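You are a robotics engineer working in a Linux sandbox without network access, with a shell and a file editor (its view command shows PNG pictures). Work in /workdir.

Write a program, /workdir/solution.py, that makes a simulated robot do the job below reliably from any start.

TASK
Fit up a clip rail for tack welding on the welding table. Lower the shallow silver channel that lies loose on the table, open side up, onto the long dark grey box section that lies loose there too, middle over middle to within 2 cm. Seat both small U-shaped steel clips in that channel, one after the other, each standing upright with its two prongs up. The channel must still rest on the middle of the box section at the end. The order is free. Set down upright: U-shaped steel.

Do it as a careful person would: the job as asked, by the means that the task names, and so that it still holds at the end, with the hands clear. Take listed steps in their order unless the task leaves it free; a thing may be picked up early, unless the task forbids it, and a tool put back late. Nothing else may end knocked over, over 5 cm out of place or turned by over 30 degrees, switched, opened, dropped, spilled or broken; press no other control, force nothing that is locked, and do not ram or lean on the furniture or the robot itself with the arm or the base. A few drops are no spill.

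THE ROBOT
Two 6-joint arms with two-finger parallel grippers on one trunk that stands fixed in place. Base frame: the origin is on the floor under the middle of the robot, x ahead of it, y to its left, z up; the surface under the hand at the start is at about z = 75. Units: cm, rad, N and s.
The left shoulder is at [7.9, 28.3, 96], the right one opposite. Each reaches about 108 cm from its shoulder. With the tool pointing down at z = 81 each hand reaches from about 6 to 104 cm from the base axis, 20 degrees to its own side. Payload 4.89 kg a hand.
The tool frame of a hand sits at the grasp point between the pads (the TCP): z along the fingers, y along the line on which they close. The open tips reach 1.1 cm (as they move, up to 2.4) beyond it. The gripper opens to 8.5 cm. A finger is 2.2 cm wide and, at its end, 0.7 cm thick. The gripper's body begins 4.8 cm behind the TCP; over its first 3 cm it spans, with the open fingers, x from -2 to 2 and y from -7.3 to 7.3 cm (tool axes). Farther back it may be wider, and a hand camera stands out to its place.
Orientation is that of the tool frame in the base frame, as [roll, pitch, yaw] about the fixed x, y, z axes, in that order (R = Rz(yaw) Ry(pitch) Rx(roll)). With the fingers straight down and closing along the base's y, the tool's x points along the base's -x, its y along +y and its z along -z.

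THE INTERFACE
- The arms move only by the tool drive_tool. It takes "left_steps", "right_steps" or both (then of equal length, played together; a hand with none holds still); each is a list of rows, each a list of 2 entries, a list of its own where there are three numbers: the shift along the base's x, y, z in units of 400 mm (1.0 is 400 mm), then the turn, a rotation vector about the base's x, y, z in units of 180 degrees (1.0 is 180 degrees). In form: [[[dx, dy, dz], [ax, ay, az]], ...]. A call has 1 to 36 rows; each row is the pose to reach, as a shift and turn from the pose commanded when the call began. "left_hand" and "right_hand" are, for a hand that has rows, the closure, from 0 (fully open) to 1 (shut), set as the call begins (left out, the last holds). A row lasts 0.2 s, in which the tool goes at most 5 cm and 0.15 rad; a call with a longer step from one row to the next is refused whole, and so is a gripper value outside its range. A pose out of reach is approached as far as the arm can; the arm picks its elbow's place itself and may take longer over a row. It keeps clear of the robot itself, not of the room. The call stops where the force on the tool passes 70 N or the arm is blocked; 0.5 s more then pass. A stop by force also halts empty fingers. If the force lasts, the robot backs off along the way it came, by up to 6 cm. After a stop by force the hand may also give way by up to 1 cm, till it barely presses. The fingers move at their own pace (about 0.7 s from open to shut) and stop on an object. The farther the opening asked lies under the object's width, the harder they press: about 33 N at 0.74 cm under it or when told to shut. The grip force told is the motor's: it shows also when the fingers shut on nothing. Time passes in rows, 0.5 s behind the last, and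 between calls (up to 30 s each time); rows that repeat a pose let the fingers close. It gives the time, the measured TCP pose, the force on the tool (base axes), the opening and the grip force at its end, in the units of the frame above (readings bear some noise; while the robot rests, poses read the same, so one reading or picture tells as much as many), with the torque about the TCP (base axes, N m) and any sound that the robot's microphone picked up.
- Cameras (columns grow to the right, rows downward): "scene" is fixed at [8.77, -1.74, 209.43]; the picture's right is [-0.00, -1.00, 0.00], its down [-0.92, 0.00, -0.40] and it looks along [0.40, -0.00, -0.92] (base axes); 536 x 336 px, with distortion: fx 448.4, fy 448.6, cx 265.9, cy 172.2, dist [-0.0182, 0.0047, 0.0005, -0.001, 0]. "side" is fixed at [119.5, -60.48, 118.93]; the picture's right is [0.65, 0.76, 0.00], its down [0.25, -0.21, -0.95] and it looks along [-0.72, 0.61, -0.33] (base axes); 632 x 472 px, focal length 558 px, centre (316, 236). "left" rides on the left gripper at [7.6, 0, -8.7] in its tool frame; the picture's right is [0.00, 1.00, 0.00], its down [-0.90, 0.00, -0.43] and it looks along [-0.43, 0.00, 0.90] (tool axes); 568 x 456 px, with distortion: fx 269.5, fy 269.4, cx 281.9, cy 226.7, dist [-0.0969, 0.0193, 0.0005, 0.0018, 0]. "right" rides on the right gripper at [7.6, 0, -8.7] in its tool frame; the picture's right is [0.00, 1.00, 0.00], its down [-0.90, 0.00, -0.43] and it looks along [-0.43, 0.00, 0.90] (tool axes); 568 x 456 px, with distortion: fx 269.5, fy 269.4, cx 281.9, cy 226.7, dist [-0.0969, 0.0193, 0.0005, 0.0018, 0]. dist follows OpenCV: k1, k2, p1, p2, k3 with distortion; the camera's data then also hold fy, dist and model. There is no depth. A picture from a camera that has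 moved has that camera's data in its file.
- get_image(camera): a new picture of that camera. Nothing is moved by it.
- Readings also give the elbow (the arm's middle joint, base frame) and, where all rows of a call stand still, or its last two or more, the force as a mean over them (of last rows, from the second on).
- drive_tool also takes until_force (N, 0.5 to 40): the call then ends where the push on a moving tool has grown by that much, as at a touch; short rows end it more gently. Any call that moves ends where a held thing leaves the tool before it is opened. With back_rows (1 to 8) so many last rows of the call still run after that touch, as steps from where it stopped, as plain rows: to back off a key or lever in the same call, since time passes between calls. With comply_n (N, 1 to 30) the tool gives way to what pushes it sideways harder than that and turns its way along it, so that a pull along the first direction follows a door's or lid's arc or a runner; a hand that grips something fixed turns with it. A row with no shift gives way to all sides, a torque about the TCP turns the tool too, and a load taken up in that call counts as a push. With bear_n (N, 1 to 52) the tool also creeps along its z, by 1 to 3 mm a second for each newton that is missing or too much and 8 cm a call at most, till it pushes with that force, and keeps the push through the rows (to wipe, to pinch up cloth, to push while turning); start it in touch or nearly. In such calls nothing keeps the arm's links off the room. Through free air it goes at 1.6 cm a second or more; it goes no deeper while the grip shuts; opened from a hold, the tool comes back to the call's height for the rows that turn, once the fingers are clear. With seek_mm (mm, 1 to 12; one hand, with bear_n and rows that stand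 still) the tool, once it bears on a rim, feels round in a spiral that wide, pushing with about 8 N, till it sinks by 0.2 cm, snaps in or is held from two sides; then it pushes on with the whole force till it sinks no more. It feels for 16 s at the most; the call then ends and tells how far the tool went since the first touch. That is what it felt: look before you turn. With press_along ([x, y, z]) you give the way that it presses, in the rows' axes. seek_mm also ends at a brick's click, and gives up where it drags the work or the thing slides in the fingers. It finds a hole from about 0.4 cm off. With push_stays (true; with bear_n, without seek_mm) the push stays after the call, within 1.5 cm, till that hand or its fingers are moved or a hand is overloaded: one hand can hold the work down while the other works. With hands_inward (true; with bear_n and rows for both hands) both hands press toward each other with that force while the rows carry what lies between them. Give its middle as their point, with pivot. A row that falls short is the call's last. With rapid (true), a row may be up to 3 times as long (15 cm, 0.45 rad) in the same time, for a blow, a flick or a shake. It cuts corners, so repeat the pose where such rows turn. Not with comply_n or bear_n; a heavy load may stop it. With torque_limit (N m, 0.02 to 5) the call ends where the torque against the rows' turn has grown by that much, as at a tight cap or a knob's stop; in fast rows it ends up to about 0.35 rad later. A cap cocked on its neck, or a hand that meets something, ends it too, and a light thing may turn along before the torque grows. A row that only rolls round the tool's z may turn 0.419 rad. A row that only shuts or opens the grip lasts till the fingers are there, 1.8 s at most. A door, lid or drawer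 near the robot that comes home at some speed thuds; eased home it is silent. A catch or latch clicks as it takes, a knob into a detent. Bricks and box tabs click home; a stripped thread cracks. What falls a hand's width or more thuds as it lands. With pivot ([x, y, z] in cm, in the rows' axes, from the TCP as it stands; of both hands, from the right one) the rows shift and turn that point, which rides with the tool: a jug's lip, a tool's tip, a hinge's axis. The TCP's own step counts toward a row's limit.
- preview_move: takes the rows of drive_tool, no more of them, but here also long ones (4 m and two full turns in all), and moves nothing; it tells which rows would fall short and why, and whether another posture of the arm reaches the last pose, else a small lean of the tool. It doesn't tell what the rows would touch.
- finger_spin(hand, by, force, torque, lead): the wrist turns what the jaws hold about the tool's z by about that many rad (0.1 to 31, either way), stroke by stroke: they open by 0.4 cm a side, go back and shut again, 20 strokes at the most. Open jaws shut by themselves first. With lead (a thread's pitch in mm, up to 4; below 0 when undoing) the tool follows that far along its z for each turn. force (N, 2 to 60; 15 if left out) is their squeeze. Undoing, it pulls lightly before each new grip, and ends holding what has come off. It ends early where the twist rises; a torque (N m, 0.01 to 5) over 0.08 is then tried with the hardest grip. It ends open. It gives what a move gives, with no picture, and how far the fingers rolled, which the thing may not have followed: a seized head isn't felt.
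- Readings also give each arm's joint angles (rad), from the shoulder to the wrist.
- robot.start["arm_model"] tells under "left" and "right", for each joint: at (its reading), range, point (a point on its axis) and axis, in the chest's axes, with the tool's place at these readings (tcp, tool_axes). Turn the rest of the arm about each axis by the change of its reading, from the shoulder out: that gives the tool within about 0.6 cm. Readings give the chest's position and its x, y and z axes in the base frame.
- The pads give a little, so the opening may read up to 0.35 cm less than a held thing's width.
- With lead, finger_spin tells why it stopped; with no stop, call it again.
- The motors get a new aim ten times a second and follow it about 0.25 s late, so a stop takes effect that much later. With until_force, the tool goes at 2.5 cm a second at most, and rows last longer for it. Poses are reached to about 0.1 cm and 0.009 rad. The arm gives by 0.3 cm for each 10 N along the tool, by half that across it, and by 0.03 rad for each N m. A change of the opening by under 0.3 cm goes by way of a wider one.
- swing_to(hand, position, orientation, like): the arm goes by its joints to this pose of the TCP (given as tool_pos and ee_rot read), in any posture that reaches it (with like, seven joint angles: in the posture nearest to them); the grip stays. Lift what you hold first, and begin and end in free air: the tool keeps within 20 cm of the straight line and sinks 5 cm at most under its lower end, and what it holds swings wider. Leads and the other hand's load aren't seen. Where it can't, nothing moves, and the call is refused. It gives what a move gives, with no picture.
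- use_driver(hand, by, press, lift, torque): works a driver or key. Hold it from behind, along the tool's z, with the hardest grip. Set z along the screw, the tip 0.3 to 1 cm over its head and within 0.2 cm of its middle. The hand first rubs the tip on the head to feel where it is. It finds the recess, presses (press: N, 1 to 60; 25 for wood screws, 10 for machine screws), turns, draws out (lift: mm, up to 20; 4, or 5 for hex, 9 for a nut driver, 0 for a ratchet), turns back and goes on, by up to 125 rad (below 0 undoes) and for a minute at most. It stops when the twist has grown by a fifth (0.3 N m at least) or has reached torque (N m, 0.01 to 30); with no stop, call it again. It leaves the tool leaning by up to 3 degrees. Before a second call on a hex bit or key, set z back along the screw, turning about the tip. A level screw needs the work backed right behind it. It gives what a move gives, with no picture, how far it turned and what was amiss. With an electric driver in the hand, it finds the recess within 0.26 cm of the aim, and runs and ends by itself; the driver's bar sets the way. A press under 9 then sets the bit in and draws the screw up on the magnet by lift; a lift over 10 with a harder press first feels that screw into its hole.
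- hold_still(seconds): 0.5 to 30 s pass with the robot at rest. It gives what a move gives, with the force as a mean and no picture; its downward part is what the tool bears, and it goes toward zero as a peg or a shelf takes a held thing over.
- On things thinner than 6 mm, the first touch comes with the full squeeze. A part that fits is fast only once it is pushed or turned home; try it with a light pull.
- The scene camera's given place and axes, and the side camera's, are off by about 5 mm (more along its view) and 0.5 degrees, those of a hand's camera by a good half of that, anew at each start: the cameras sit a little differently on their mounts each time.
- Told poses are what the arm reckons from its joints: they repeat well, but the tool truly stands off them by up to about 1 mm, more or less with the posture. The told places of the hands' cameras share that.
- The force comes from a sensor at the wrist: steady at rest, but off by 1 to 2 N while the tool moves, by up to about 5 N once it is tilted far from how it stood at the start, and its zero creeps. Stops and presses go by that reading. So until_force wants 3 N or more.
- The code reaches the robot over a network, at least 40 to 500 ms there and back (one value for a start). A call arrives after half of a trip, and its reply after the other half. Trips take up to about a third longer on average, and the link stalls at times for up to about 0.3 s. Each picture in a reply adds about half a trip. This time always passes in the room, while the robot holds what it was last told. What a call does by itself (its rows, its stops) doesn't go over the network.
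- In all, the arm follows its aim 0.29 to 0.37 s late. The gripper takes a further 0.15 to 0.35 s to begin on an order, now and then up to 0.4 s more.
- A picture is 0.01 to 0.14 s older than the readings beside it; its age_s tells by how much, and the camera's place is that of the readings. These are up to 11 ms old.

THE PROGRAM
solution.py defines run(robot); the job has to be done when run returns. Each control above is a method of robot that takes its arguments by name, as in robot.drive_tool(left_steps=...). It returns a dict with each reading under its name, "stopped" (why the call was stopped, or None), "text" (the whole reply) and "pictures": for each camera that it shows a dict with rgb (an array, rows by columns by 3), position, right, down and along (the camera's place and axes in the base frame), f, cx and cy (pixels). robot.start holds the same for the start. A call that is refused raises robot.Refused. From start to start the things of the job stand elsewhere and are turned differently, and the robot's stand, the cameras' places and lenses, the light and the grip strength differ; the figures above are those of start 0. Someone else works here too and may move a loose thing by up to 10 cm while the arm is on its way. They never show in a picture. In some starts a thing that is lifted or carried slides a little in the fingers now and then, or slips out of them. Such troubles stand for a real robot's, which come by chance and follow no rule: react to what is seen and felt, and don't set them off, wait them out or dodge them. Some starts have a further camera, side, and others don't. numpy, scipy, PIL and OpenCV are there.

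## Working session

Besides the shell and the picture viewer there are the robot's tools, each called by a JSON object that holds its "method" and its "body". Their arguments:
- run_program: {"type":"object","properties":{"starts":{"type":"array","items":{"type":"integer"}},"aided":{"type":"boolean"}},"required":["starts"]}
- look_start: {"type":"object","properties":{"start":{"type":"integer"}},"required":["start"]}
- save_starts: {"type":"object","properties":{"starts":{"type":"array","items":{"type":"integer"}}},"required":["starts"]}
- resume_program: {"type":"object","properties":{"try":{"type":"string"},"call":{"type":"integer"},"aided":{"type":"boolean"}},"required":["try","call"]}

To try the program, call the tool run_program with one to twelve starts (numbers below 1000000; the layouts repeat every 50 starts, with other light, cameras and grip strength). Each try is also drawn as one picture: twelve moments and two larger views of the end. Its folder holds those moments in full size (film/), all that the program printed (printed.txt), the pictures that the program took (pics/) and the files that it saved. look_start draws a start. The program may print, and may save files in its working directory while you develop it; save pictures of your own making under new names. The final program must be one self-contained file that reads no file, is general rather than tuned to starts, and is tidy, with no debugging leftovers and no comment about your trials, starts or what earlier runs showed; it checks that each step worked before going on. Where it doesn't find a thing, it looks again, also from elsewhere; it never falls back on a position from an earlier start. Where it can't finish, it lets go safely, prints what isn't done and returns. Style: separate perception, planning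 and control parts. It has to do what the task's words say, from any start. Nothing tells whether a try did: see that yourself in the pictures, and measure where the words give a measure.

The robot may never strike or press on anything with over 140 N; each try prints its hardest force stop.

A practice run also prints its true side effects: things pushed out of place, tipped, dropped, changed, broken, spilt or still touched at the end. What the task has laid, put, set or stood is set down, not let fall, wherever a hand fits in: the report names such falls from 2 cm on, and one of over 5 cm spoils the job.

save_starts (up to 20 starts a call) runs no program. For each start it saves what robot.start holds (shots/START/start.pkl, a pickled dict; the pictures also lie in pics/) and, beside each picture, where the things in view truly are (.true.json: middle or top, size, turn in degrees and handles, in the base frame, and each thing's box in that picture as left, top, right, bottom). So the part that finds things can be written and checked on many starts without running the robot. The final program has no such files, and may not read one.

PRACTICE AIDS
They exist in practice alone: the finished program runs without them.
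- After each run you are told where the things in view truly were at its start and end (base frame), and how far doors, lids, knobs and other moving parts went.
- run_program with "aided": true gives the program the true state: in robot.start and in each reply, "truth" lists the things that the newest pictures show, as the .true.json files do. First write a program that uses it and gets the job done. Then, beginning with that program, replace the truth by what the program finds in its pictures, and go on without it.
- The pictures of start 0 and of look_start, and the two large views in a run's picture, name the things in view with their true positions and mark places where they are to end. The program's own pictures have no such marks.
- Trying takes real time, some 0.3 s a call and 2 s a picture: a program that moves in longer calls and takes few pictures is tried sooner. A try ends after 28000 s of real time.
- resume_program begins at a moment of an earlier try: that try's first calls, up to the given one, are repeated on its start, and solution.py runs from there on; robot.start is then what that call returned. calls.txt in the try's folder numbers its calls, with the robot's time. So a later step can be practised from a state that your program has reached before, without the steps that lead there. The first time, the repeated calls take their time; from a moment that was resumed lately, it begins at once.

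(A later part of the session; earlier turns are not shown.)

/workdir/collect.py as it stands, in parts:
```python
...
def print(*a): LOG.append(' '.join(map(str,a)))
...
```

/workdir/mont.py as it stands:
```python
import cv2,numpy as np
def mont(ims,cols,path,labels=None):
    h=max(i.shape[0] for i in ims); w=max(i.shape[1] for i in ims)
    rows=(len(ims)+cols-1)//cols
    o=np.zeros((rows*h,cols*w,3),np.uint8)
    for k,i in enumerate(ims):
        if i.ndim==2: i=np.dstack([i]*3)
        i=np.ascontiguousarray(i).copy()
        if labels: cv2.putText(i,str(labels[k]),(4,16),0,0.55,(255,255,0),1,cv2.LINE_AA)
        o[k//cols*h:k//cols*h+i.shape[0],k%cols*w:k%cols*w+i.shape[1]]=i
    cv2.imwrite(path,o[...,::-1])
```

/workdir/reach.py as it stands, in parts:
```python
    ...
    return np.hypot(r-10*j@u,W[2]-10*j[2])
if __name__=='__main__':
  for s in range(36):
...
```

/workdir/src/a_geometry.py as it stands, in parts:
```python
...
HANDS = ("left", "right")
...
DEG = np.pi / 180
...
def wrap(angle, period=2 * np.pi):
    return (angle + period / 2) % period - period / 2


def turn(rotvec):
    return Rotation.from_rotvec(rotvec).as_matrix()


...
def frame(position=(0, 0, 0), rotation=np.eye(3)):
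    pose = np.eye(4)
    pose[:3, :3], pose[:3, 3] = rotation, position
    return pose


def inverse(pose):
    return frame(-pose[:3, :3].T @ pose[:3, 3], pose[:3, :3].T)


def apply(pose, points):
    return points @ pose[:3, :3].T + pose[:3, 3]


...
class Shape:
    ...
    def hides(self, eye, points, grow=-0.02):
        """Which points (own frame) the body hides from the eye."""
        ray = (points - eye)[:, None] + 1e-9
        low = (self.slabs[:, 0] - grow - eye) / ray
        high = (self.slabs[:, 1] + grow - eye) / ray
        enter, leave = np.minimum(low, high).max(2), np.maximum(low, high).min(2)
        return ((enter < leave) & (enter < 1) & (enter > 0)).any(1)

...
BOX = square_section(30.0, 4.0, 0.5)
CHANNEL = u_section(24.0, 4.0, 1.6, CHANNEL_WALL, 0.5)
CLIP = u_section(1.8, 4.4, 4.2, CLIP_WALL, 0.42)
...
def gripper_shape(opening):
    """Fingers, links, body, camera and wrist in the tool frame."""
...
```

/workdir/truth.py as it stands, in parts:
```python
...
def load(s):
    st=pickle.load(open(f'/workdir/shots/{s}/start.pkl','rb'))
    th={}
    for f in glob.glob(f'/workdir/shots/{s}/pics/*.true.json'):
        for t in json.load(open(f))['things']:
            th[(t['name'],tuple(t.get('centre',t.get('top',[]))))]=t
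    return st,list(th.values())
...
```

{"method": "run_program", "body": {"starts": [2,6,7,8,10,11,15,19,20,28,33,34], "aided": true}}

```text
start 2: the program ran to its end; ended at 74 s after 51 calls; force stops 0; side effects: clip tipped; picture: runs/006_start2/film.png
truly, at the start (base frame, cm): 240 mm steel channel middle [103.0, 10.9, 75.8], turned -90.0 degrees; 300 mm box section offcut middle [74.6, 19.7, 77.0], turned -89.0 degrees; u-shaped spacer middle [67.0, 20.0, 77.1], turned -139.0 degrees; u-shaped spacer middle [79.0, -9.8, 77.1], turned -70.0 degrees
truly, at the end (base frame, cm): 240 mm steel channel middle [74.6, 19.6, 79.8], turned -89.0 degrees; 300 mm box section offcut middle [74.6, 19.7, 77.0], turned -89.0 degrees; u-shaped spacer middle [73.4, 17.0, 81.5], turned -179.0 degrees; u-shaped spacer middle [74.5, 23.7, 81.4], turned 1.0 degrees; locking pliers middle [97.0, 30.7, 75.8], turned 167.0 degrees; locking pliers lever middle [99.0, 30.9, 75.8], turned to 0.0 degrees (shut 0.0, open 30.0)
truly, parts that move: locking pliers lever turns from 0 (shut) to 30 (open) degrees: 0 at the start, 0 to 0 on the way, 0 at the end; locking pliers lever turns from 0 (shut) to 30 (open) degrees: 0 at the start, 0 to 0 on the way, 0 at the end; locking pliers lever turns from 0 (shut) to 30 (open) degrees: 0 at the start, 0 to 0 on the way, 0 at the end; locking pliers lever turns from 0 (shut) to 30 (open) degrees: 0 at the start, 0 to 0 on the way, 0 at the end

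start 6: the program ran to its end; ended at 85 s after 52 calls; force stops 0; side effects: none; picture: runs/006_start6/film.png
truly, at the start (base frame, cm): 240 mm steel channel middle [89.7, 5.5, 75.8], turned -90.0 degrees; 300 mm box section offcut middle [76.9, -4.5, 77.0], turned -65.0 degrees; u-shaped spacer middle [52.9, 14.8, 77.1], turned 165.0 degrees; u-shaped spacer middle [61.8, -29.4, 77.1], turned -72.0 degrees; tube handle middle [83.3, -43.6, 76.4], turned -148.0 degrees; locking pliers middle [97.0, 30.7, 75.8], turned 167.0 degrees; locking pliers lever middle [99.0, 30.9, 75.8], turned to 0.0 degrees (shut 0.0, open 30.0); tube tote handle middle [87.6, 68.1, 80.9], turned to 0.0 degrees (shut 0.0, open 95.0)
truly, at the end (base frame, cm): 240 mm steel channel middle [76.9, -4.5, 79.8], turned -64.0 degrees; 300 mm box section offcut middle [76.9, -4.5, 77.0], turned -65.0 degrees; u-shaped spacer middle [78.7, -8.1, 81.4], turned -154.0 degrees; u-shaped spacer middle [75.2, -0.9, 81.4], turned 26.0 degrees; locking pliers middle [97.0, 30.7, 75.8], turned 167.0 degrees; locking pliers lever middle [99.0, 30.9, 75.8], turned to 0.0 degrees (shut 0.0, open 30.0)
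truly, parts that move: locking pliers lever turns from 0 (shut) to 30 (open) degrees: 0 at the start, 0 to 0 on the way, 0 at the end; tube tote handle turns from 0 (shut) to 95 (open) degrees: 0 at the start, 0 to 0 on the way, 0 at the end; locking pliers lever turns from 0 (shut) to 30 (open) degrees: 0 at the start, 0 to 0 on the way, 0 at the end; locking pliers lever turns from 0 (shut) to 30 (open) degrees: 0 at the start, 0 to 0 on the way, 0 at the end

start 7: the program ran to its end; ended at 86 s after 51 calls; force stops 0; side effects: none; picture: runs/006_start7/film.png
truly, at the start (base frame, cm): 240 mm steel channel middle [85.3, 9.6, 75.8], turned -90.0 degrees; 300 mm box section offcut middle [49.2, 2.8, 77.0], turned -73.0 degrees; u-shaped spacer middle [72.3, 11.0, 77.1], turned -125.0 degrees; u-shaped spacer middle [58.7, 1.9, 77.1], turned 8.0 degrees; tube tote handle middle [82.6, 68.1, 80.9], turned to 0.0 degrees (shut 0.0, open 95.0); locking pliers middle [92.0, 30.7, 75.8], turned 167.0 degrees; locking pliers lever middle [94.0, 30.9, 75.8], turned to 0.0 degrees (shut 0.0, open 30.0); tube handle middle [78.3, -43.6, 76.4], turned -148.0 degrees; locking pliers middle [99.5, 56.8, 75.8], turned 180.0 degrees
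truly, at the end (base frame, cm): 240 mm steel channel middle [49.3, 2.8, 79.8], turned -73.0 degrees; 300 mm box section offcut middle [49.2, 2.8, 77.0], turned -73.0 degrees; u-shaped spacer middle [50.5, -1.1, 81.4], turned -163.0 degrees; u-shaped spacer middle [48.1, 6.6, 81.4], turned 17.0 degrees; tube handle middle [78.3, -43.6, 76.4], turned -148.0 degrees; clevis arm middle [65.2, -80.5, 77.7], turned -86.0 degrees
truly, parts that move: tube tote handle turns from 0 (shut) to 95 (open) degrees: 0 at the start, 0 to 0 on the way, 0 at the end; locking pliers lever turns from 0 (shut) to 30 (open) degrees: 0 at the start, 0 to 0 on the way, 0 at the end; locking pliers lever turns from 0 (shut) to 30 (open) degrees: 0 at the start, 0 to 0 on the way, 0 at the end; locking pliers lever turns from 0 (shut) to 30 (open) degrees: 0 at the start, 0 to 0 on the way, 0 at the end; locking pliers lever turns from 0 (shut) to 30 (open) degrees: 0 at the start, 0 to 0 on the way, 0 at the end

start 8: the program ran to its end; ended at 86 s after 53 calls; force stops 0; side effects: none; picture: runs/006_start8/film.png
truly, at the start (base frame, cm): 240 mm steel channel middle [83.1, -19.8, 75.8], turned -90.0 degrees; 300 mm box section offcut middle [48.7, -7.2, 77.0], turned -57.0 degrees; u-shaped spacer middle [48.9, 19.6, 77.1], turned 123.0 degrees; u-shaped spacer middle [50.9, -44.1, 77.1], turned 113.0 degrees; tube handle middle [78.4, -48.5, 76.4], turned -148.0 degrees
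truly, at the end (base frame, cm): 240 mm steel channel middle [48.7, -7.2, 79.8], turned -57.0 degrees; 300 mm box section offcut middle [48.7, -7.2, 77.0], turned -57.0 degrees; u-shaped spacer middle [51.0, -10.4, 81.4], turned -150.0 degrees; u-shaped spacer middle [46.5, -3.8, 81.4], turned -147.0 degrees; tube tote handle middle [82.6, 63.2, 80.9], turned to 0.0 degrees (shut 0.0, open 95.0)
truly, parts that move: locking pliers lever turns from 0 (shut) to 30 (open) degrees: 0 at the start, 0 to 0 on the way, 0 at the end; tube tote handle turns from 0 (shut) to 95 (open) degrees: 0 at the start, 0 to 0 on the way, 0 at the end

start 10: the program ran to its end; ended at 91 s after 51 calls; force stops 0; side effects: none; picture: runs/006_start10/film.png
truly, at the start (base frame, cm): 240 mm steel channel middle [76.7, -11.8, 75.8], turned -90.0 degrees; 300 mm box section offcut middle [63.1, -10.7, 77.0], turned 98.0 degrees; u-shaped spacer middle [55.2, 10.5, 77.1], turned -101.0 degrees; u-shaped spacer middle [55.3, 3.8, 77.1], turned 4.0 degrees; tube handle middle [78.3, -43.6, 76.4], turned -148.0 degrees; locking pliers middle [92.0, 30.7, 75.8], turned 167.0 degrees; locking pliers lever middle [94.0, 30.9, 75.8], turned to 0.0 degrees (shut 0.0, open 30.0)
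truly, at the end (base frame, cm): 240 mm steel channel middle [63.1, -10.7, 79.8], turned -82.0 degrees; 300 mm box section offcut middle [63.1, -10.7, 77.0], turned 98.0 degrees; u-shaped spacer middle [63.7, -14.7, 81.4], turned -172.0 degrees; u-shaped spacer middle [62.5, -6.9, 81.4], turned 8.0 degrees; tube handle middle [78.3, -43.6, 76.4], turned -148.0 degrees
truly, parts that move: locking pliers lever turns from 0 (shut) to 30 (open) degrees: 0 at the start, 0 to 0 on the way, 0 at the end

start 11: the program ran to its end; ended at 94 s after 58 calls; force stops 0; side effects: none; picture: runs/006_start11/film.png
truly, at the start (base frame, cm): 240 mm steel channel middle [91.3, -2.8, 75.8], turned -90.0 degrees; 300 mm box section offcut middle [55.1, -3.4, 77.0], turned 3.0 degrees; u-shaped spacer middle [61.7, 14.8, 77.1], turned -3.0 degrees; u-shaped spacer middle [58.9, -21.1, 77.1], turned 158.0 degrees; tube handle middle [78.3, -48.6, 76.4], turned -148.0 degrees; locking pliers middle [92.0, 25.7, 75.8], turned 167.0 degrees; locking pliers lever middle [94.0, 25.9, 75.8], turned to 0.0 degrees (shut 0.0, open 30.0)
truly, at the end (base frame, cm): 240 mm steel channel middle [55.1, -3.5, 79.8], turned 3.0 degrees; 300 mm box section offcut middle [55.1, -3.4, 77.0], turned 3.0 degrees; u-shaped spacer middle [59.1, -3.3, 81.4], turned -87.0 degrees; u-shaped spacer middle [51.1, -3.7, 81.4], turned 93.0 degrees; tube tote handle middle [82.6, 63.1, 80.9], turned to 0.0 degrees (shut 0.0, open 95.0)
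truly, parts that move: locking pliers lever turns from 0 (shut) to 30 (open) degrees: 0 at the start, 0 to 0 on the way, 0 at the end; tube tote handle turns from 0 (shut) to 95 (open) degrees: 0 at the start, 0 to 0 on the way, 0 at the end; locking pliers lever turns from 0 (shut) to 30 (open) degrees: 0 at the start, 0 to 0 on the way, 0 at the end; locking pliers lever turns from 0 (shut) to 30 (open) degrees: 0 at the start, 0 to 0 on the way, 0 at the end; locking pliers lever turns from 0 (shut) to 30 (open) degrees: 0 at the start, 0 to 0 on the way, 0 at the end

start 15: the program ran to its end; ended at 98 s after 65 calls; force stops 0; side effects: none; picture: runs/006_start15/film.png
truly, at the start (base frame, cm): 240 mm steel channel middle [94.7, -2.0, 75.8], turned -90.0 degrees; 300 mm box section offcut middle [65.5, -0.2, 77.0], turned -163.0 degrees; u-shaped spacer middle [64.3, 12.0, 77.1], turned 25.0 degrees; u-shaped spacer middle [51.0, -15.7, 77.1], turned -22.0 degrees; tube handle middle [83.3, -48.6, 76.4], turned -148.0 degrees
truly, at the end (base frame, cm): 240 mm steel channel middle [65.5, -0.2, 79.8], turned -163.0 degrees; 300 mm box section offcut middle [65.5, -0.2, 77.0], turned -163.0 degrees; u-shaped spacer middle [61.9, -1.0, 81.4], turned -65.0 degrees; u-shaped spacer middle [69.4, 1.0, 81.4], turned -73.0 degrees; locking pliers middle [97.0, 25.7, 75.8], turned 167.0 degrees; locking pliers lever middle [99.0, 25.9, 75.8], turned to 0.0 degrees (shut 0.0, open 30.0)
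truly, parts that move: locking pliers lever turns from 0 (shut) to 30 (open) degrees: 0 at the start, 0 to 0 on the way, 0 at the end; locking pliers lever turns from 0 (shut) to 30 (open) degrees: 0 at the start, 0 to 0 on the way, 0 at the end; locking pliers lever turns from 0 (shut) to 30 (open) degrees: 0 at the start, 0 to 0 on the way, 0 at the end; locking pliers lever turns from 0 (shut) to 30 (open) degrees: 0 at the start, 0 to 0 on the way, 0 at the end

start 19: the program ran to its end; ended at 74 s after 51 calls; force stops 0; side effects: none; picture: runs/006_start19/film.png
truly, at the start (base frame, cm): 240 mm steel channel middle [72.0, -8.4, 75.8], turned -90.0 degrees; 300 mm box section offcut middle [51.9, -18.4, 77.0], turned 78.0 degrees; u-shaped spacer middle [46.6, 3.8, 77.1], turned 150.0 degrees; u-shaped spacer middle [48.8, 9.4, 77.1], turned 114.0 degrees; locking pliers middle [91.9, 30.7, 75.8], turned 167.0 degrees; locking pliers lever middle [94.0, 31.0, 75.8], turned to 0.0 degrees (shut 0.0, open 30.0); tube handle middle [78.4, -43.5, 76.4], turned -148.0 degrees
truly, at the end (base frame, cm): 240 mm steel channel middle [51.9, -18.4, 79.8], turned -102.0 degrees; 300 mm box section offcut middle [51.9, -18.4, 77.0], turned 78.0 degrees; u-shaped spacer middle [51.0, -22.3, 81.4], turned 168.0 degrees; u-shaped spacer middle [52.7, -14.5, 81.4], turned 168.0 degrees; tube handle middle [78.4, -43.5, 76.4], turned -148.0 degrees
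truly, parts that move: locking pliers lever turns from 0 (shut) to 30 (open) degrees: 0 at the start, 0 to 0 on the way, 0 at the end

start 20: the program ran to its end; ended at 132 s after 77 calls; force stops 0; side effects: none; picture: runs/006_start20/film.png
truly, at the start (base frame, cm): 240 mm steel channel middle [97.7, 3.7, 75.8], turned -90.0 degrees; 300 mm box section offcut middle [58.3, -17.0, 77.0], turned -179.0 degrees; u-shaped spacer middle [53.6, 40.9, 77.1], turned 83.0 degrees; u-shaped spacer middle [75.5, -7.6, 77.1], turned -109.0 degrees; locking pliers middle [92.0, 35.7, 75.8], turned 167.0 degrees; locking pliers lever middle [94.0, 35.9, 75.8], turned to 0.0 degrees (shut 0.0, open 30.0); tube handle middle [78.3, -38.6, 76.4], turned -148.0 degrees
truly, at the end (base frame, cm): 240 mm steel channel middle [58.2, -17.0, 79.8], turned -179.0 degrees; 300 mm box section offcut middle [58.3, -17.0, 77.0], turned -179.0 degrees; u-shaped spacer middle [54.2, -17.2, 81.4], turned -89.0 degrees; u-shaped spacer middle [62.2, -16.9, 81.4], turned 91.0 degrees; tube handle middle [78.3, -38.6, 76.4], turned -148.0 degrees
truly, parts that move: locking pliers lever turns from 0 (shut) to 30 (open) degrees: 0 at the start, 0 to 0 on the way, 0 at the end; locking pliers lever turns from 0 (shut) to 30 (open) degrees: 0 at the start, 0 to 0 on the way, 0 at the end; locking pliers lever turns from 0 (shut) to 30 (open) degrees: 0 at the start, 0 to 0 on the way, 0 at the end; locking pliers lever turns from 0 (shut) to 30 (open) degrees: 0 at the start, 0 to 0 on the way, 0 at the end; tube tote handle turns from 0 (shut) to 95 (open) degrees: 0 at the start, 0 to 0 on the way, 0 at the end

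start 28: the program ran to its end; ended at 93 s after 52 calls; force stops 0; side effects: none; picture: runs/006_start28/film.png
truly, at the start (base frame, cm): 240 mm steel channel middle [61.8, 1.8, 75.8], turned -90.0 degrees; 300 mm box section offcut middle [69.7, -5.8, 77.0], turned 99.0 degrees; u-shaped spacer middle [52.5, 30.0, 77.1], turned -14.0 degrees; u-shaped spacer middle [51.1, 9.5, 77.1], turned 106.0 degrees; locking pliers middle [92.0, 35.7, 75.8], turned 167.0 degrees; locking pliers lever middle [94.0, 35.9, 75.8], turned to 0.0 degrees (shut 0.0, open 30.0); tube handle middle [78.3, -38.6, 76.4], turned -148.0 degrees
truly, at the end (base frame, cm): 240 mm steel channel middle [69.7, -5.8, 79.8], turned -81.0 degrees; 300 mm box section offcut middle [69.7, -5.8, 77.0], turned 99.0 degrees; u-shaped spacer middle [70.3, -9.7, 81.4], turned 9.0 degrees; u-shaped spacer middle [69.0, -1.8, 81.4], turned -171.0 degrees; tube handle middle [78.3, -38.6, 76.4], turned -148.0 degrees
truly, parts that move: locking pliers lever turns from 0 (shut) to 30 (open) degrees: 0 at the start, 0 to 0 on the way, 0 at the end

start 33: the program ran to its end; ended at 99 s after 69 calls; force stops 0; side effects: none; picture: runs/006_start33/film.png
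truly, at the start (base frame, cm): 240 mm steel channel middle [74.2, 12.6, 75.8], turned -90.0 degrees; 300 mm box section offcut middle [81.0, -9.5, 77.0], turned -22.0 degrees; u-shaped spacer middle [56.6, -0.1, 77.1], turned 70.0 degrees; u-shaped spacer middle [53.5, -24.6, 77.1], turned -179.0 degrees; tube handle middle [78.3, -38.6, 76.4], turned -148.0 degrees
truly, at the end (base frame, cm): 240 mm steel channel middle [80.9, -9.5, 79.8], turned -22.0 degrees; 300 mm box section offcut middle [81.0, -9.5, 77.0], turned -22.0 degrees; u-shaped spacer middle [84.6, -10.9, 81.4], turned 67.0 degrees; u-shaped spacer middle [77.1, -8.1, 81.4], turned -112.0 degrees; tube handle middle [78.3, -38.6, 76.4], turned -148.0 degrees
truly, parts that move: locking pliers lever turns from 0 (shut) to 30 (open) degrees: 0 at the start, 0 to 0 on the way, 0 at the end; locking pliers lever turns from 0 (shut) to 30 (open) degrees: 0 at the start, 0 to 0 on the way, 0 at the end; locking pliers lever turns from 0 (shut) to 30 (open) degrees: 0 at the start, 0 to 0 on the way, 0 at the end

start 34: the program ran to its end; ended at 79 s after 51 calls; force stops 0; side effects: none; picture: runs/006_start34/film.png
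truly, at the start (base frame, cm): 240 mm steel channel middle [104.5, -16.8, 75.8], turned -90.0 degrees; 300 mm box section offcut middle [82.1, -10.9, 77.0], turned -139.0 degrees; u-shaped spacer middle [52.5, 19.5, 77.1], turned 137.0 degrees; u-shaped spacer middle [51.6, -5.2, 77.1], turned 57.0 degrees; tube handle middle [83.3, -38.6, 76.4], turned -148.0 degrees; locking pliers middle [97.0, 35.7, 75.8], turned 167.0 degrees; locking pliers lever middle [99.0, 35.9, 75.8], turned to 0.0 degrees (shut 0.0, open 30.0)
truly, at the end (base frame, cm): 240 mm steel channel middle [82.2, -10.9, 79.8], turned -139.0 degrees; 300 mm box section offcut middle [82.1, -10.9, 77.0], turned -139.0 degrees; u-shaped spacer middle [79.2, -13.5, 81.4], turned 131.0 degrees; u-shaped spacer middle [85.1, -8.2, 81.4], turned -49.0 degrees; tube handle middle [83.3, -38.6, 76.4], turned -148.0 degrees
truly, parts that move: locking pliers lever turns from 0 (shut) to 30 (open) degrees: 0 at the start, 0 to 0 on the way, 0 at the end
```

```bash
cd /workdir; grep -E "MOVED|STOP|not placed" runs/006*/log.txt | cut -c6-190; echo; for d in runs/006*; do echo -n "$d: "; grep -E "touch" $d/log.txt | awk '{$1="";$2="";printf "%s |",$0}' | sed 's/ z [0-9.]*//g'; echo; done
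python3 -c "
import pickle,glob
from mont import mont
R=[r for s in (2,10) for r in pickle.load(open(f'runs/006_start{s}/recs.pkl','rb'))]
P=[r for r in R if r['tag'].startswith('fallen')]+[r for r in R if r['tag']=='survey'][:6]
mont([p['pic']['rgb'] for p in P],3,'v/a.png',[p['tag'] for p in P])
"
```

```text
006_start11/log.txt:MOVED near
006_start15/log.txt:STOP over stopped in row 9 (right hand): the held thing left the tool; the commanded pose is now the measured one
006_start15/log.txt:clip not placed {'name': 'u-shaped spacer', 'centre': [55.6, -11.6, 77.1], 'size': [1.8, 4.4, 4.2], 'yaw': -34.0, 'tilt': 0, 'foot_top_z': [75.0, 79.2]}
006_start20/log.txt:STOP over stopped in row 8 (left hand): the held thing left the tool; the commanded pose is now the measured one
006_start20/log.txt:clip not placed {'name': 'u-shaped spacer', 'centre': [54.1, 36.2, 77.1], 'size': [1.8, 4.4, 4.2], 'yaw': 73.0, 'tilt': 0, 'foot_top_z': [75.0, 79.2]}
006_start20/log.txt:STOP over stopped in row 7 (left hand): the held thing left the tool; the commanded pose is now the measured one
006_start20/log.txt:clip not placed {'name': 'u-shaped spacer', 'centre': [54.1, 33.7, 77.1], 'size': [1.8, 4.4, 4.2], 'yaw': 65.0, 'tilt': 0, 'foot_top_z': [75.0, 79.2]}
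006_start33/log.txt:MOVED near
006_start33/log.txt:STOP over stopped in row 8 (right hand): the held thing left the tool; the commanded pose is now the measured one
006_start33/log.txt:clip not placed {'name': 'u-shaped spacer', 'centre': [56.9, -22.0, 77.1], 'size': [1.8, 4.4, 4.2], 'yaw': -169.0, 'tilt': 0, 'foot_top_z': [75.0, 79.2]}

runs/006_start10:   ch [-0. -0. 1.7] 0 4.0 33.8 |  c0 [-0. -0.1 1.2] 1 4.39 33.7 |  c1 [ 0.1 -0.1 0.5] 0 4.39 33.6 |
runs/006_start11:   ch [-0. 1.8 2.5] 0 0.29 34.7 |  c0 [ 0. -0. 0.5] 0 4.4 39.0 |  c1 [ 0.1 -0. 0.6] 0 4.4 38.4 |
runs/006_start15:   ch [ 0. -1.8 2.4] 0 0.29 35.6 |  c0 [0.1 0.1 0.6] 0 4.4 39.3 |  c1 [-0. 0. 0.7] 0 4.4 39.6 |
runs/006_start19:   ch [ 0.1 -0. 1.6] 0 4.01 22.2 |  c0 [-0. -0. 0.5] 0 4.39 21.5 |  c1 [0. 0. 0.5] 0 4.39 21.9 |
runs/006_start2:   ch [-0. 1.9 2.8] 0 0.29 40.8 |  c0 [0.1 0. 0.5] 0 4.39 45.2 |  c1 [0. 0. 0.5] 0 4.39 44.1 |
runs/006_start20:   ch [ 0.1 -1.9 2.8] 0 0.27 28.5 |  c0 [-0.1 -0. 0.8] 0 4.4 32.6 |  c1 [ 0. -0. 0.6] 0 4.4 33.0 |
runs/006_start28:   ch [-0.1 -0. 1.7] 0 4.02 31.0 |  c0 [0.1 0.1 0.5] 0 4.41 31.6 |  c1 [-0. 0.1 0.5] 0 4.41 32.2 |
runs/006_start33:   ch [ 0. -0. 2.4] 0 4.0 27.0 |  c0 [-0.1 0. 0.5] 0 4.39 26.6 |  c1 [0.1 0.1 0.7] 0 4.39 26.4 |
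runs/006_start34:   ch [ 0. -1.8 2.7] 0 0.29 33.5 |  c0 [-0. 0. 0.4] 1 4.39 37.6 |  c1 [0.1 0. 0.5] 0 4.39 37.7 |
runs/006_start6:   ch [-0. 1.9 2.1] 0 0.28 25.9 |  c0 [-0. -0. 0.4] 0 4.4 29.9 |  c1 [ 0. -0. 0.6] 0 4.4 30.0 |
runs/006_start7:   ch [0. 0.1 1.7] 0 3.99 28.8 |  c0 [-0. -0. 0.5] 0 4.41 28.1 |  c1 [-0. 0. 0.5] 0 4.41 29.4 |
runs/006_start8:   ch [-0. 0. 1.7] 0 4.0 27.7 |  c0 [-0. 0. 0.5] 0 4.4 28.2 |  c1 [0. 0.1 0.5] 0 4.4 27.4 |
```

View /workdir/v/a.png

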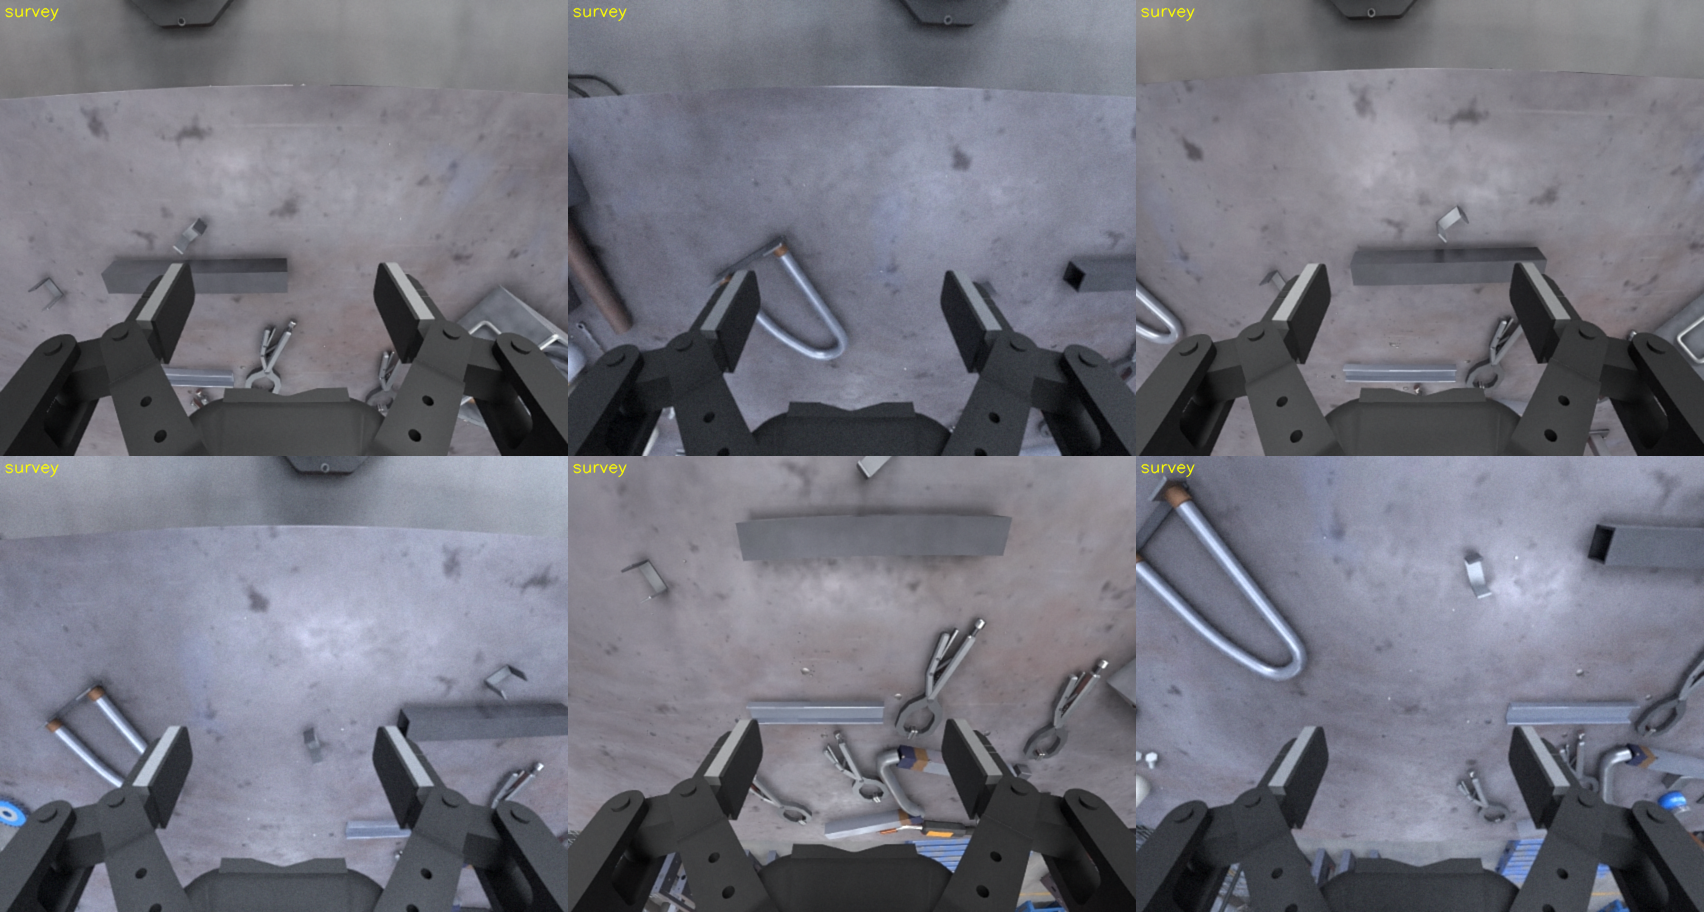

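```bash
cd /workdir; cat > src/b_perception.py <<'E'
# ---------------------------------------------------------------------------------------------
# Perception
# ---------------------------------------------------------------------------------------------

ANGLE_BINS = 16


def find_edges(rgb):
    """Thin edges of a picture: strength (0 to 1) and direction for each pixel."""
    log = np.log(rgb.astype(np.float32) + 25)
    red, green, blue = cv2.split(log)
    xx = yy = xy = 0
    for channel, sigma, floor in (((red + green + blue) / 3, 0.8, 0.004),
                                  (red - (green + blue) / 2, 1.3, 0.002)):
        smooth = cv2.GaussianBlur(channel, (0, 0), sigma)
        gx, gy = cv2.Scharr(smooth, -1, 1, 0) / 32, cv2.Scharr(smooth, -1, 0, 1) / 32
        grain = np.hypot(floor, np.median(np.hypot(gx, gy)))
        gx, gy = gx / grain, gy / grain
        xx, yy, xy = xx + gx * gx, yy + gy * gy, xy + gx * gy
    normal = 0.5 * np.arctan2(2 * xy, xx - yy)
    slope = np.sqrt(np.hypot(2 * xy, xx - yy))
    rows, columns = np.indices(slope.shape, np.float32)
    dx, dy = np.cos(normal), np.sin(normal)

    def beside(step):
        return cv2.remap(slope, columns + step * dx, rows + step * dy, cv2.INTER_LINEAR)

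    crest = (slope >= beside(0.9)) & (slope >= beside(-0.9))
    sharp = np.maximum(slope - np.minimum(beside(2.5), beside(-2.5)), 0)
    return crest * sharp ** 2 / (sharp ** 2 + 2.0 ** 2), normal + np.pi / 2


def angle_bin(dx, dy):
    return np.rint(np.arctan2(dy, dx) * (ANGLE_BINS / np.pi)).astype(np.int32) % ANGLE_BINS


class View:
    """One hand camera picture, freed of distortion, with its camera pose and its edges."""

    def __init__(self, picture, tool, opening):
        self.tool, self.opening = tool, opening
        axes = np.column_stack([picture[k] for k in ("right", "down", "along")])
        self.camera = frame(picture["position"], axes)
        self.f = picture["f"]
        lens = np.array([[self.f, 0, picture["cx"]], [0, picture.get("fy", self.f), picture["cy"]], Z])
        height, width = picture["rgb"].shape[:2]
        border = width // 16
        self.centre = np.array([picture["cx"], picture["cy"]]) + border
        ideal = np.array([[self.f, 0, self.centre[0]], [0, self.f, self.centre[1]], Z])
        u, v = cv2.initUndistortRectifyMap(lens, np.array(picture.get("dist", np.zeros(5)), float), None,
                                           ideal, (width + 2 * border, height + border), cv2.CV_32FC1)
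        self.rgb = cv2.remap(picture["rgb"], u, v, cv2.INTER_CUBIC, borderMode=cv2.BORDER_REFLECT)
        self.clear = ((u > 1) & (u < width - 2) & (v > 1) & (v < height - 2)).astype(np.uint8)
        self.clear[[0, -1]] = self.clear[:, [0, -1]] = 0
        self.strength, self.angle = find_edges(self.rgb)
        self._fields = {}

    def pixels(self, points):
        local = apply(inverse(self.camera), points)
        return self.f * local[:, :2] / np.maximum(local[:, 2:], 0.5) + self.centre

    def index(self, x, y):
        """Flat pixel index for image plane coordinates; outside the picture, one on its rim."""
        height, width = self.clear.shape
        column = np.clip(self.f * x + (self.centre[0] + 0.5), 0, width - 1).astype(np.int32)
        row = np.clip(self.f * y + (self.centre[1] + 0.5), 0, height - 1).astype(np.int32)
        return row * width + column

    def cover(self, shape, pose):
        """Rule out the pixels that a body in front of the camera takes up."""
        for slab in shape.slabs:
            corners = apply(pose, np.array(list(itertools.product(*slab.T))))
            if apply(inverse(self.camera), corners)[:, 2].max() > 4:
                hull = cv2.convexHull(np.rint(self.pixels(corners)).astype(np.int32))
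                cv2.fillConvexPoly(self.clear, hull, 0)
                cv2.polylines(self.clear, [hull], True, 0, 5)
        self._fields = {}

    def field(self, blur):
        """Evidence of an edge within about blur pixels, for each pixel and direction."""
        blur = 2.0 ** np.clip(np.rint(np.log2(blur)), 0, 3)
        if blur not in self._fields:
            strength = self.strength * self.clear
            edge = strength > 0.02
            layers = np.zeros(strength.shape + (ANGLE_BINS,), np.float32)
            off = wrap(self.angle[edge][:, None] - np.arange(ANGLE_BINS) * np.pi / ANGLE_BINS, np.pi)
            layers[edge] = strength[edge][:, None] * np.exp(-0.5 * (off / (14 * DEG)) ** 2)
            near = np.minimum(cv2.GaussianBlur(layers, (0, 0), blur) * np.float32(2.5 * blur), 1)
            span = int(16 + 6 * blur)
            self._fields[blur] = (near - cv2.blur(near, (span, span))).astype(np.float16).ravel()
        return self._fields[blur]


E
cat > dev.py <<'E'
import pickle,glob,time,sys
from mont import mont
exec(open('/workdir/src/a_geometry.py').read()+open('/workdir/src/b_perception.py').read())
SH={'ch':CHANNEL,'bx':BOX,'c0':CLIP,'c1':CLIP}
def recs(d): return pickle.load(open(d+'/recs.pkl','rb'))
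def TT(t): return frame(t['centre'],turn(Z*t['yaw']*DEG))
def rawview(r):
    h=r['cam']; rd=r['read']
    return View(r['pic'],frame(rd[h+'_tool_pos'],Rotation.from_euler('xyz',rd[h+'_ee_rot']).as_matrix()),rd[h+'_opening'])
def draw(v,im,shape,T,col,sc=1,off=(0,0)):
    eye=apply(inverse(T),v.camera[:3,3]); P=shape.points[~shape.hides(eye,shape.points)]
    for p in v.pixels(apply(T,P)):
        q=(p+0.5-off)*sc-0.5
        if abs(q).max()<5000: cv2.circle(im,tuple(np.rint(q*16).astype(int)),12 if sc>1 else 6,col,-1,cv2.LINE_AA,4)
DIRS=sorted(glob.glob('/workdir/runs/00[56]_*'))
E
python3 -c "
from dev import *
R=recs('runs/006_start2')
ims=[]
for r in [R[3],R[5],[r for r in R if r['tag']=='over c1'][0]]:
    t=time.time(); v=rawview(r); v.cover(gripper_shape(v.opening),v.tool); print(time.time()-t); v.field(2); print(time.time()-t)
    im=v.rgb.copy(); im[v.clear==0,1]//=2
    for k in SH: draw(v,im,SH[k],TT(r['truth'][k]),(255,255,0))
    ims+=[im,(v.strength*255).astype(np.uint8)]
mont(ims,2,'v/a.png')
"
```

```text
0.04304075241088867
0.22357678413391113
0.03658246994018555
0.15735125541687012
0.02818584442138672
0.14922642707824707
```

View /workdir/v/a.png

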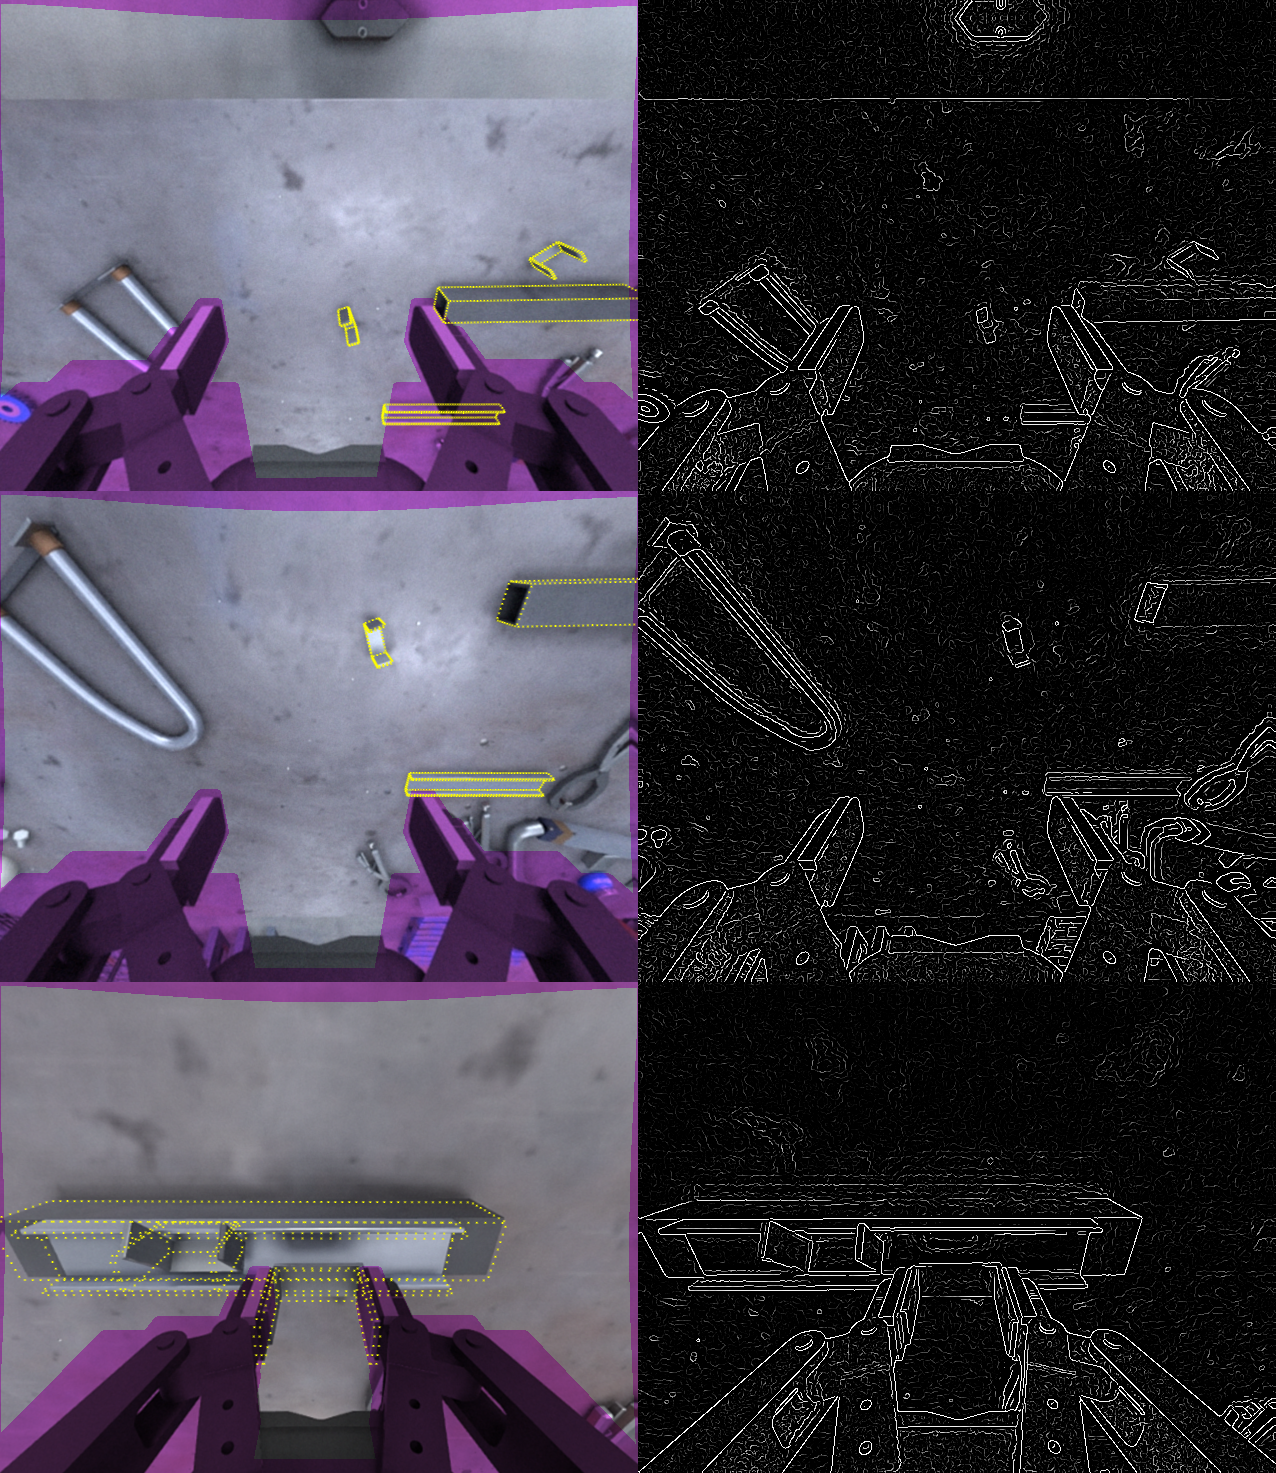

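```bash
cd /workdir; ls . src; tail -12 runs/006_start2/log.txt; python3 -c "
from dev import *
for r in recs('runs/006_start2')[-5:]: print(r['tag'],[(r['truth'][k]['centre'],r['truth'][k]['tilt']) for k in ('c0','c1')])
"
```

```text
.:
collect.py
ctl0.py
dev.py
mont.py
pics
reach.py
runs
shots
solution.py
src
start0
truth.py
v

src:
a_geometry.py
b_perception.py
   touch 29.4 ch [-0.   1.9  2.8] 0 0.29 40.8 z 79.0
   open 30.8 ch [-0.   1.9  2.8] 0 1.99 0.2 z 79.0
   shut 43.3 c0 [ 0.  -0.   0.5] 0 4.39 44.8 z 75.0
   lift 44.8 c0 [0.1 0.  0.5] 1 4.39 44.4 z 82.0
   over 46.9 c0 [ 0.1 -0.   0.5] 0 4.39 44.2 z 82.4
   touch 50.1 c0 [0.1 0.  0.5] 0 4.39 45.2 z 79.3
   open 51.4 c0 [0.1 0.  0.5] 0 5.69 0.1 z 79.3
   shut 62.3 c1 [0.1 0.  0.5] 0 4.39 44.2 z 75.0
   lift 63.8 c1 [0.  0.1 0.5] 0 4.39 44.1 z 81.9
   over 67.2 c1 [-0.   0.1  0.5] 1 4.39 43.7 z 82.4
   touch 70.6 c1 [0.  0.  0.5] 0 4.39 44.1 z 79.3
   open 72.3 c1 [-0.   0.   0.5] 0 5.69 0.1 z 79.3
placed c0 [([74.6, 15.6, 81.4], 0), ([79.0, -9.8, 77.1], 0)]
hover c1 [([74.6, 15.6, 81.4], 0), ([79.0, -9.8, 77.1], 0)]
near c1 [([74.6, 15.6, 81.4], 0), ([79.0, -9.8, 77.1], 0)]
over c1 [([73.4, 17.0, 81.5], 40), ([74.5, 23.6, 84.5], 1)]
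placed c1 [([73.4, 17.0, 81.5], 40), ([74.5, 23.7, 81.4], 0)]
```

```bash
cd /workdir; cat > cal1.py <<'E'
# fit each hand camera's true mount against the known parts, then look at where the pad edges lie in the tool frame
from dev import *
from scipy.optimize import least_squares
from scipy.spatial import cKDTree
def edgels(v,thr=0.4):
    y,x=np.nonzero((v.strength>thr)&(v.clear>0)); return np.c_[x,y].astype(float),v.angle[y,x]
def icp(items,proj,n,gates,prior):
    # items: (view, pts, dirs); proj(view,params,pts)->pixels
    trees=[]
    for v,P,D in items:
        e,a=edgels(v); trees.append((e,cKDTree(np.c_[e,4*np.cos(2*a),4*np.sin(2*a)])))
    x=np.zeros(n)
    for g in gates:
        M=[]
        for (v,P,D),(e,t) in zip(items,trees):
            u=proj(v,x,P); d=proj(v,x,P+0.01*D)-u; a=np.arctan2(d[:,1],d[:,0])
            dist,i=t.query(np.c_[u,4*np.cos(2*a),4*np.sin(2*a)]); ok=dist<g
            M.append((v,P[ok],e[i[ok]],np.c_[-np.sin(a),np.cos(a)][ok]))
        f=lambda x: np.concatenate([((proj(v,x,P)-e)*nn).sum(1) for v,P,e,nn in M]+[x/prior*0.5])
        r=least_squares(f,x,loss='soft_l1',f_scale=0.7); x=r.x
    return x,np.sqrt(np.mean(r.fun**2)),len(r.fun)
if __name__=='__main__':
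  out={}
  for d in DIRS:
    R=recs(d)
    for h in HANDS:
        items=[]
        for r in R:
            if r['cam']!=h or not r['tag'].split()[0] in('survey','hover','near'): continue
            v=rawview(r); v.cover(gripper_shape(v.opening),v.tool); P=[];D=[]
            for k,s in SH.items():
                t=r['truth'][k]
                if t['tilt']>1 or (k=='bx' and r['truth']['ch']['centre'][2]>78): continue
                T=TT(t); ok=~s.hides(apply(inverse(T),v.camera[:3,3]),s.points)
                P.append(apply(T,s.points[ok]));D.append(s.directions[ok]@T[:3,:3].T)
            items.append((v,np.vstack(P),np.vstack(D)))
        def proj(v,x,P):
            L=apply(inverse(v.camera@frame(x[:3],turn(x[3:]*DEG))),P); return v.f*L[:,:2]/np.maximum(L[:,2:],.5)+v.centre
        x,rms,n=icp(items,proj,6,[8,6,5,4,3,3,2.5,2.5,2,2],np.ones(6)*0.3)
        print(d[-8:],h,len(items),x.round(2),round(rms,2),n); out[d,h]=(x,len(items))
  pickle.dump(out,open('cal.pkl','wb'))
E
time python3 cal1.py; python3 -c "
from dev import *
ims=[]
for d in DIRS[:2]:
    v=rawview(recs(d)[0]); 
    for im in (v.rgb,np.dstack([(v.strength*255).astype(np.uint8)]*3)):
        im=cv2.resize(im[285:485,110:530],None,fx=2,fy=2,interpolation=cv2.INTER_CUBIC)
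        ims.append(im)
mont(ims,2,'v/a.png')"
```

```text
5_start1 left 9 [-0.13  0.   -0.19  0.02  0.51  0.23] 0.78 2644
5_start1 right 3 [ 0.28  0.42 -0.42  0.3  -0.04 -0.02] 0.61 1265
5_start3 left 3 [ 0.31  0.37 -0.04  0.15  0.03 -0.13] 0.58 795
5_start3 right 5 [ 0.06 -0.31  0.26 -0.17 -0.11  0.13] 0.68 2108
5_start4 left 13 [-0.04  0.08  0.08 -0.14  0.16  0.09] 0.72 4204
5_start4 right 3 [ 0.1  -0.24 -0.   -0.23 -0.11 -0.19] 0.62 1152
5_start9 left 3 [ 0.52  0.05 -0.16  0.06 -0.27 -0.11] 0.64 904
5_start9 right 13 [ 0.2  -0.12 -0.71 -0.16  0.05  0.03] 0.68 3688
_start10 left 3 [-0.15  0.03 -0.45 -0.17  0.04  0.02] 0.67 1271
_start10 right 9 [-0.02 -0.05 -0.18 -0.36 -0.48 -0.02] 0.79 2920
_start11 left 7 [-0.    0.04 -0.35 -0.22 -0.03 -0.01] 0.69 1963
_start11 right 7 [-0.08 -0.13 -0.6  -0.22  0.18  0.23] 0.71 2106
_start15 left 5 [-0.05  0.11 -0.04  0.19  0.57 -0.21] 0.69 1648
_start15 right 9 [-0.19  0.06 -0.31 -0.11  0.2  -0.17] 0.66 3310
_start19 left 3 [ 0.13 -0.56 -0.52 -0.32 -0.16 -0.2 ] 0.69 1291
_start19 right 9 [ 0.19  0.23  0.68 -0.38  0.3   0.01] 0.8 2770
6_start2 left 9 [-0.04  0.25 -0.42  0.03 -0.06  0.33] 0.7 2916
6_start2 right 3 [ 0.09  0.12 -0.25  0.08 -0.1  -0.02] 0.66 799
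_start20 left 9 [-0.02  0.2   0.25  0.1  -0.22  0.21] 0.73 1569
_start20 right 7 [-0.05 -0.03  0.3  -0.02 -0.58 -0.05] 0.72 1908
_start28 left 7 [-0.02  0.04 -0.16  0.18 -0.05  0.1 ] 0.81 2531
_start28 right 5 [ 0.21  0.11 -0.3  -0.11  0.16  0.02] 0.79 1264
_start33 left 7 [ 0.12  0.23  0.1   0.01  0.12 -0.21] 0.65 2933
_start33 right 9 [ 0.21 -0.    0.36  0.09 -0.21  0.25] 0.67 2158
_start34 left 3 [ 0.02  0.38  0.58  0.31 -0.21 -0.25] 0.64 973
_start34 right 9 [-0.05 -0.13 -0.65 -0.46  0.09 -0.08] 0.73 2246
6_start6 left 5 [ 0.04 -0.28 -1.06 -0.39  0.41 -0.37] 0.79 1880
6_start6 right 7 [ 0.08  0.11  0.81 -0.07 -0.19  0.22] 0.65 1582
6_start7 left 9 [ 0.09  0.16 -0.04  0.19 -0.41 -0.27] 0.78 3163
6_start7 right 3 [-0.03 -0.1  -0.64  0.12  0.37  0.15] 0.66 1361
6_start8 left 5 [-0.26 -0.08 -0.3  -0.13  0.23 -0.1 ] 0.71 1305
6_start8 right 7 [ 0.08 -0.16  0.05  0.05  0.18 -0.06] 0.65 2076
real	0m11.541s
user	0m17.237s
sys	0m0.442s
```

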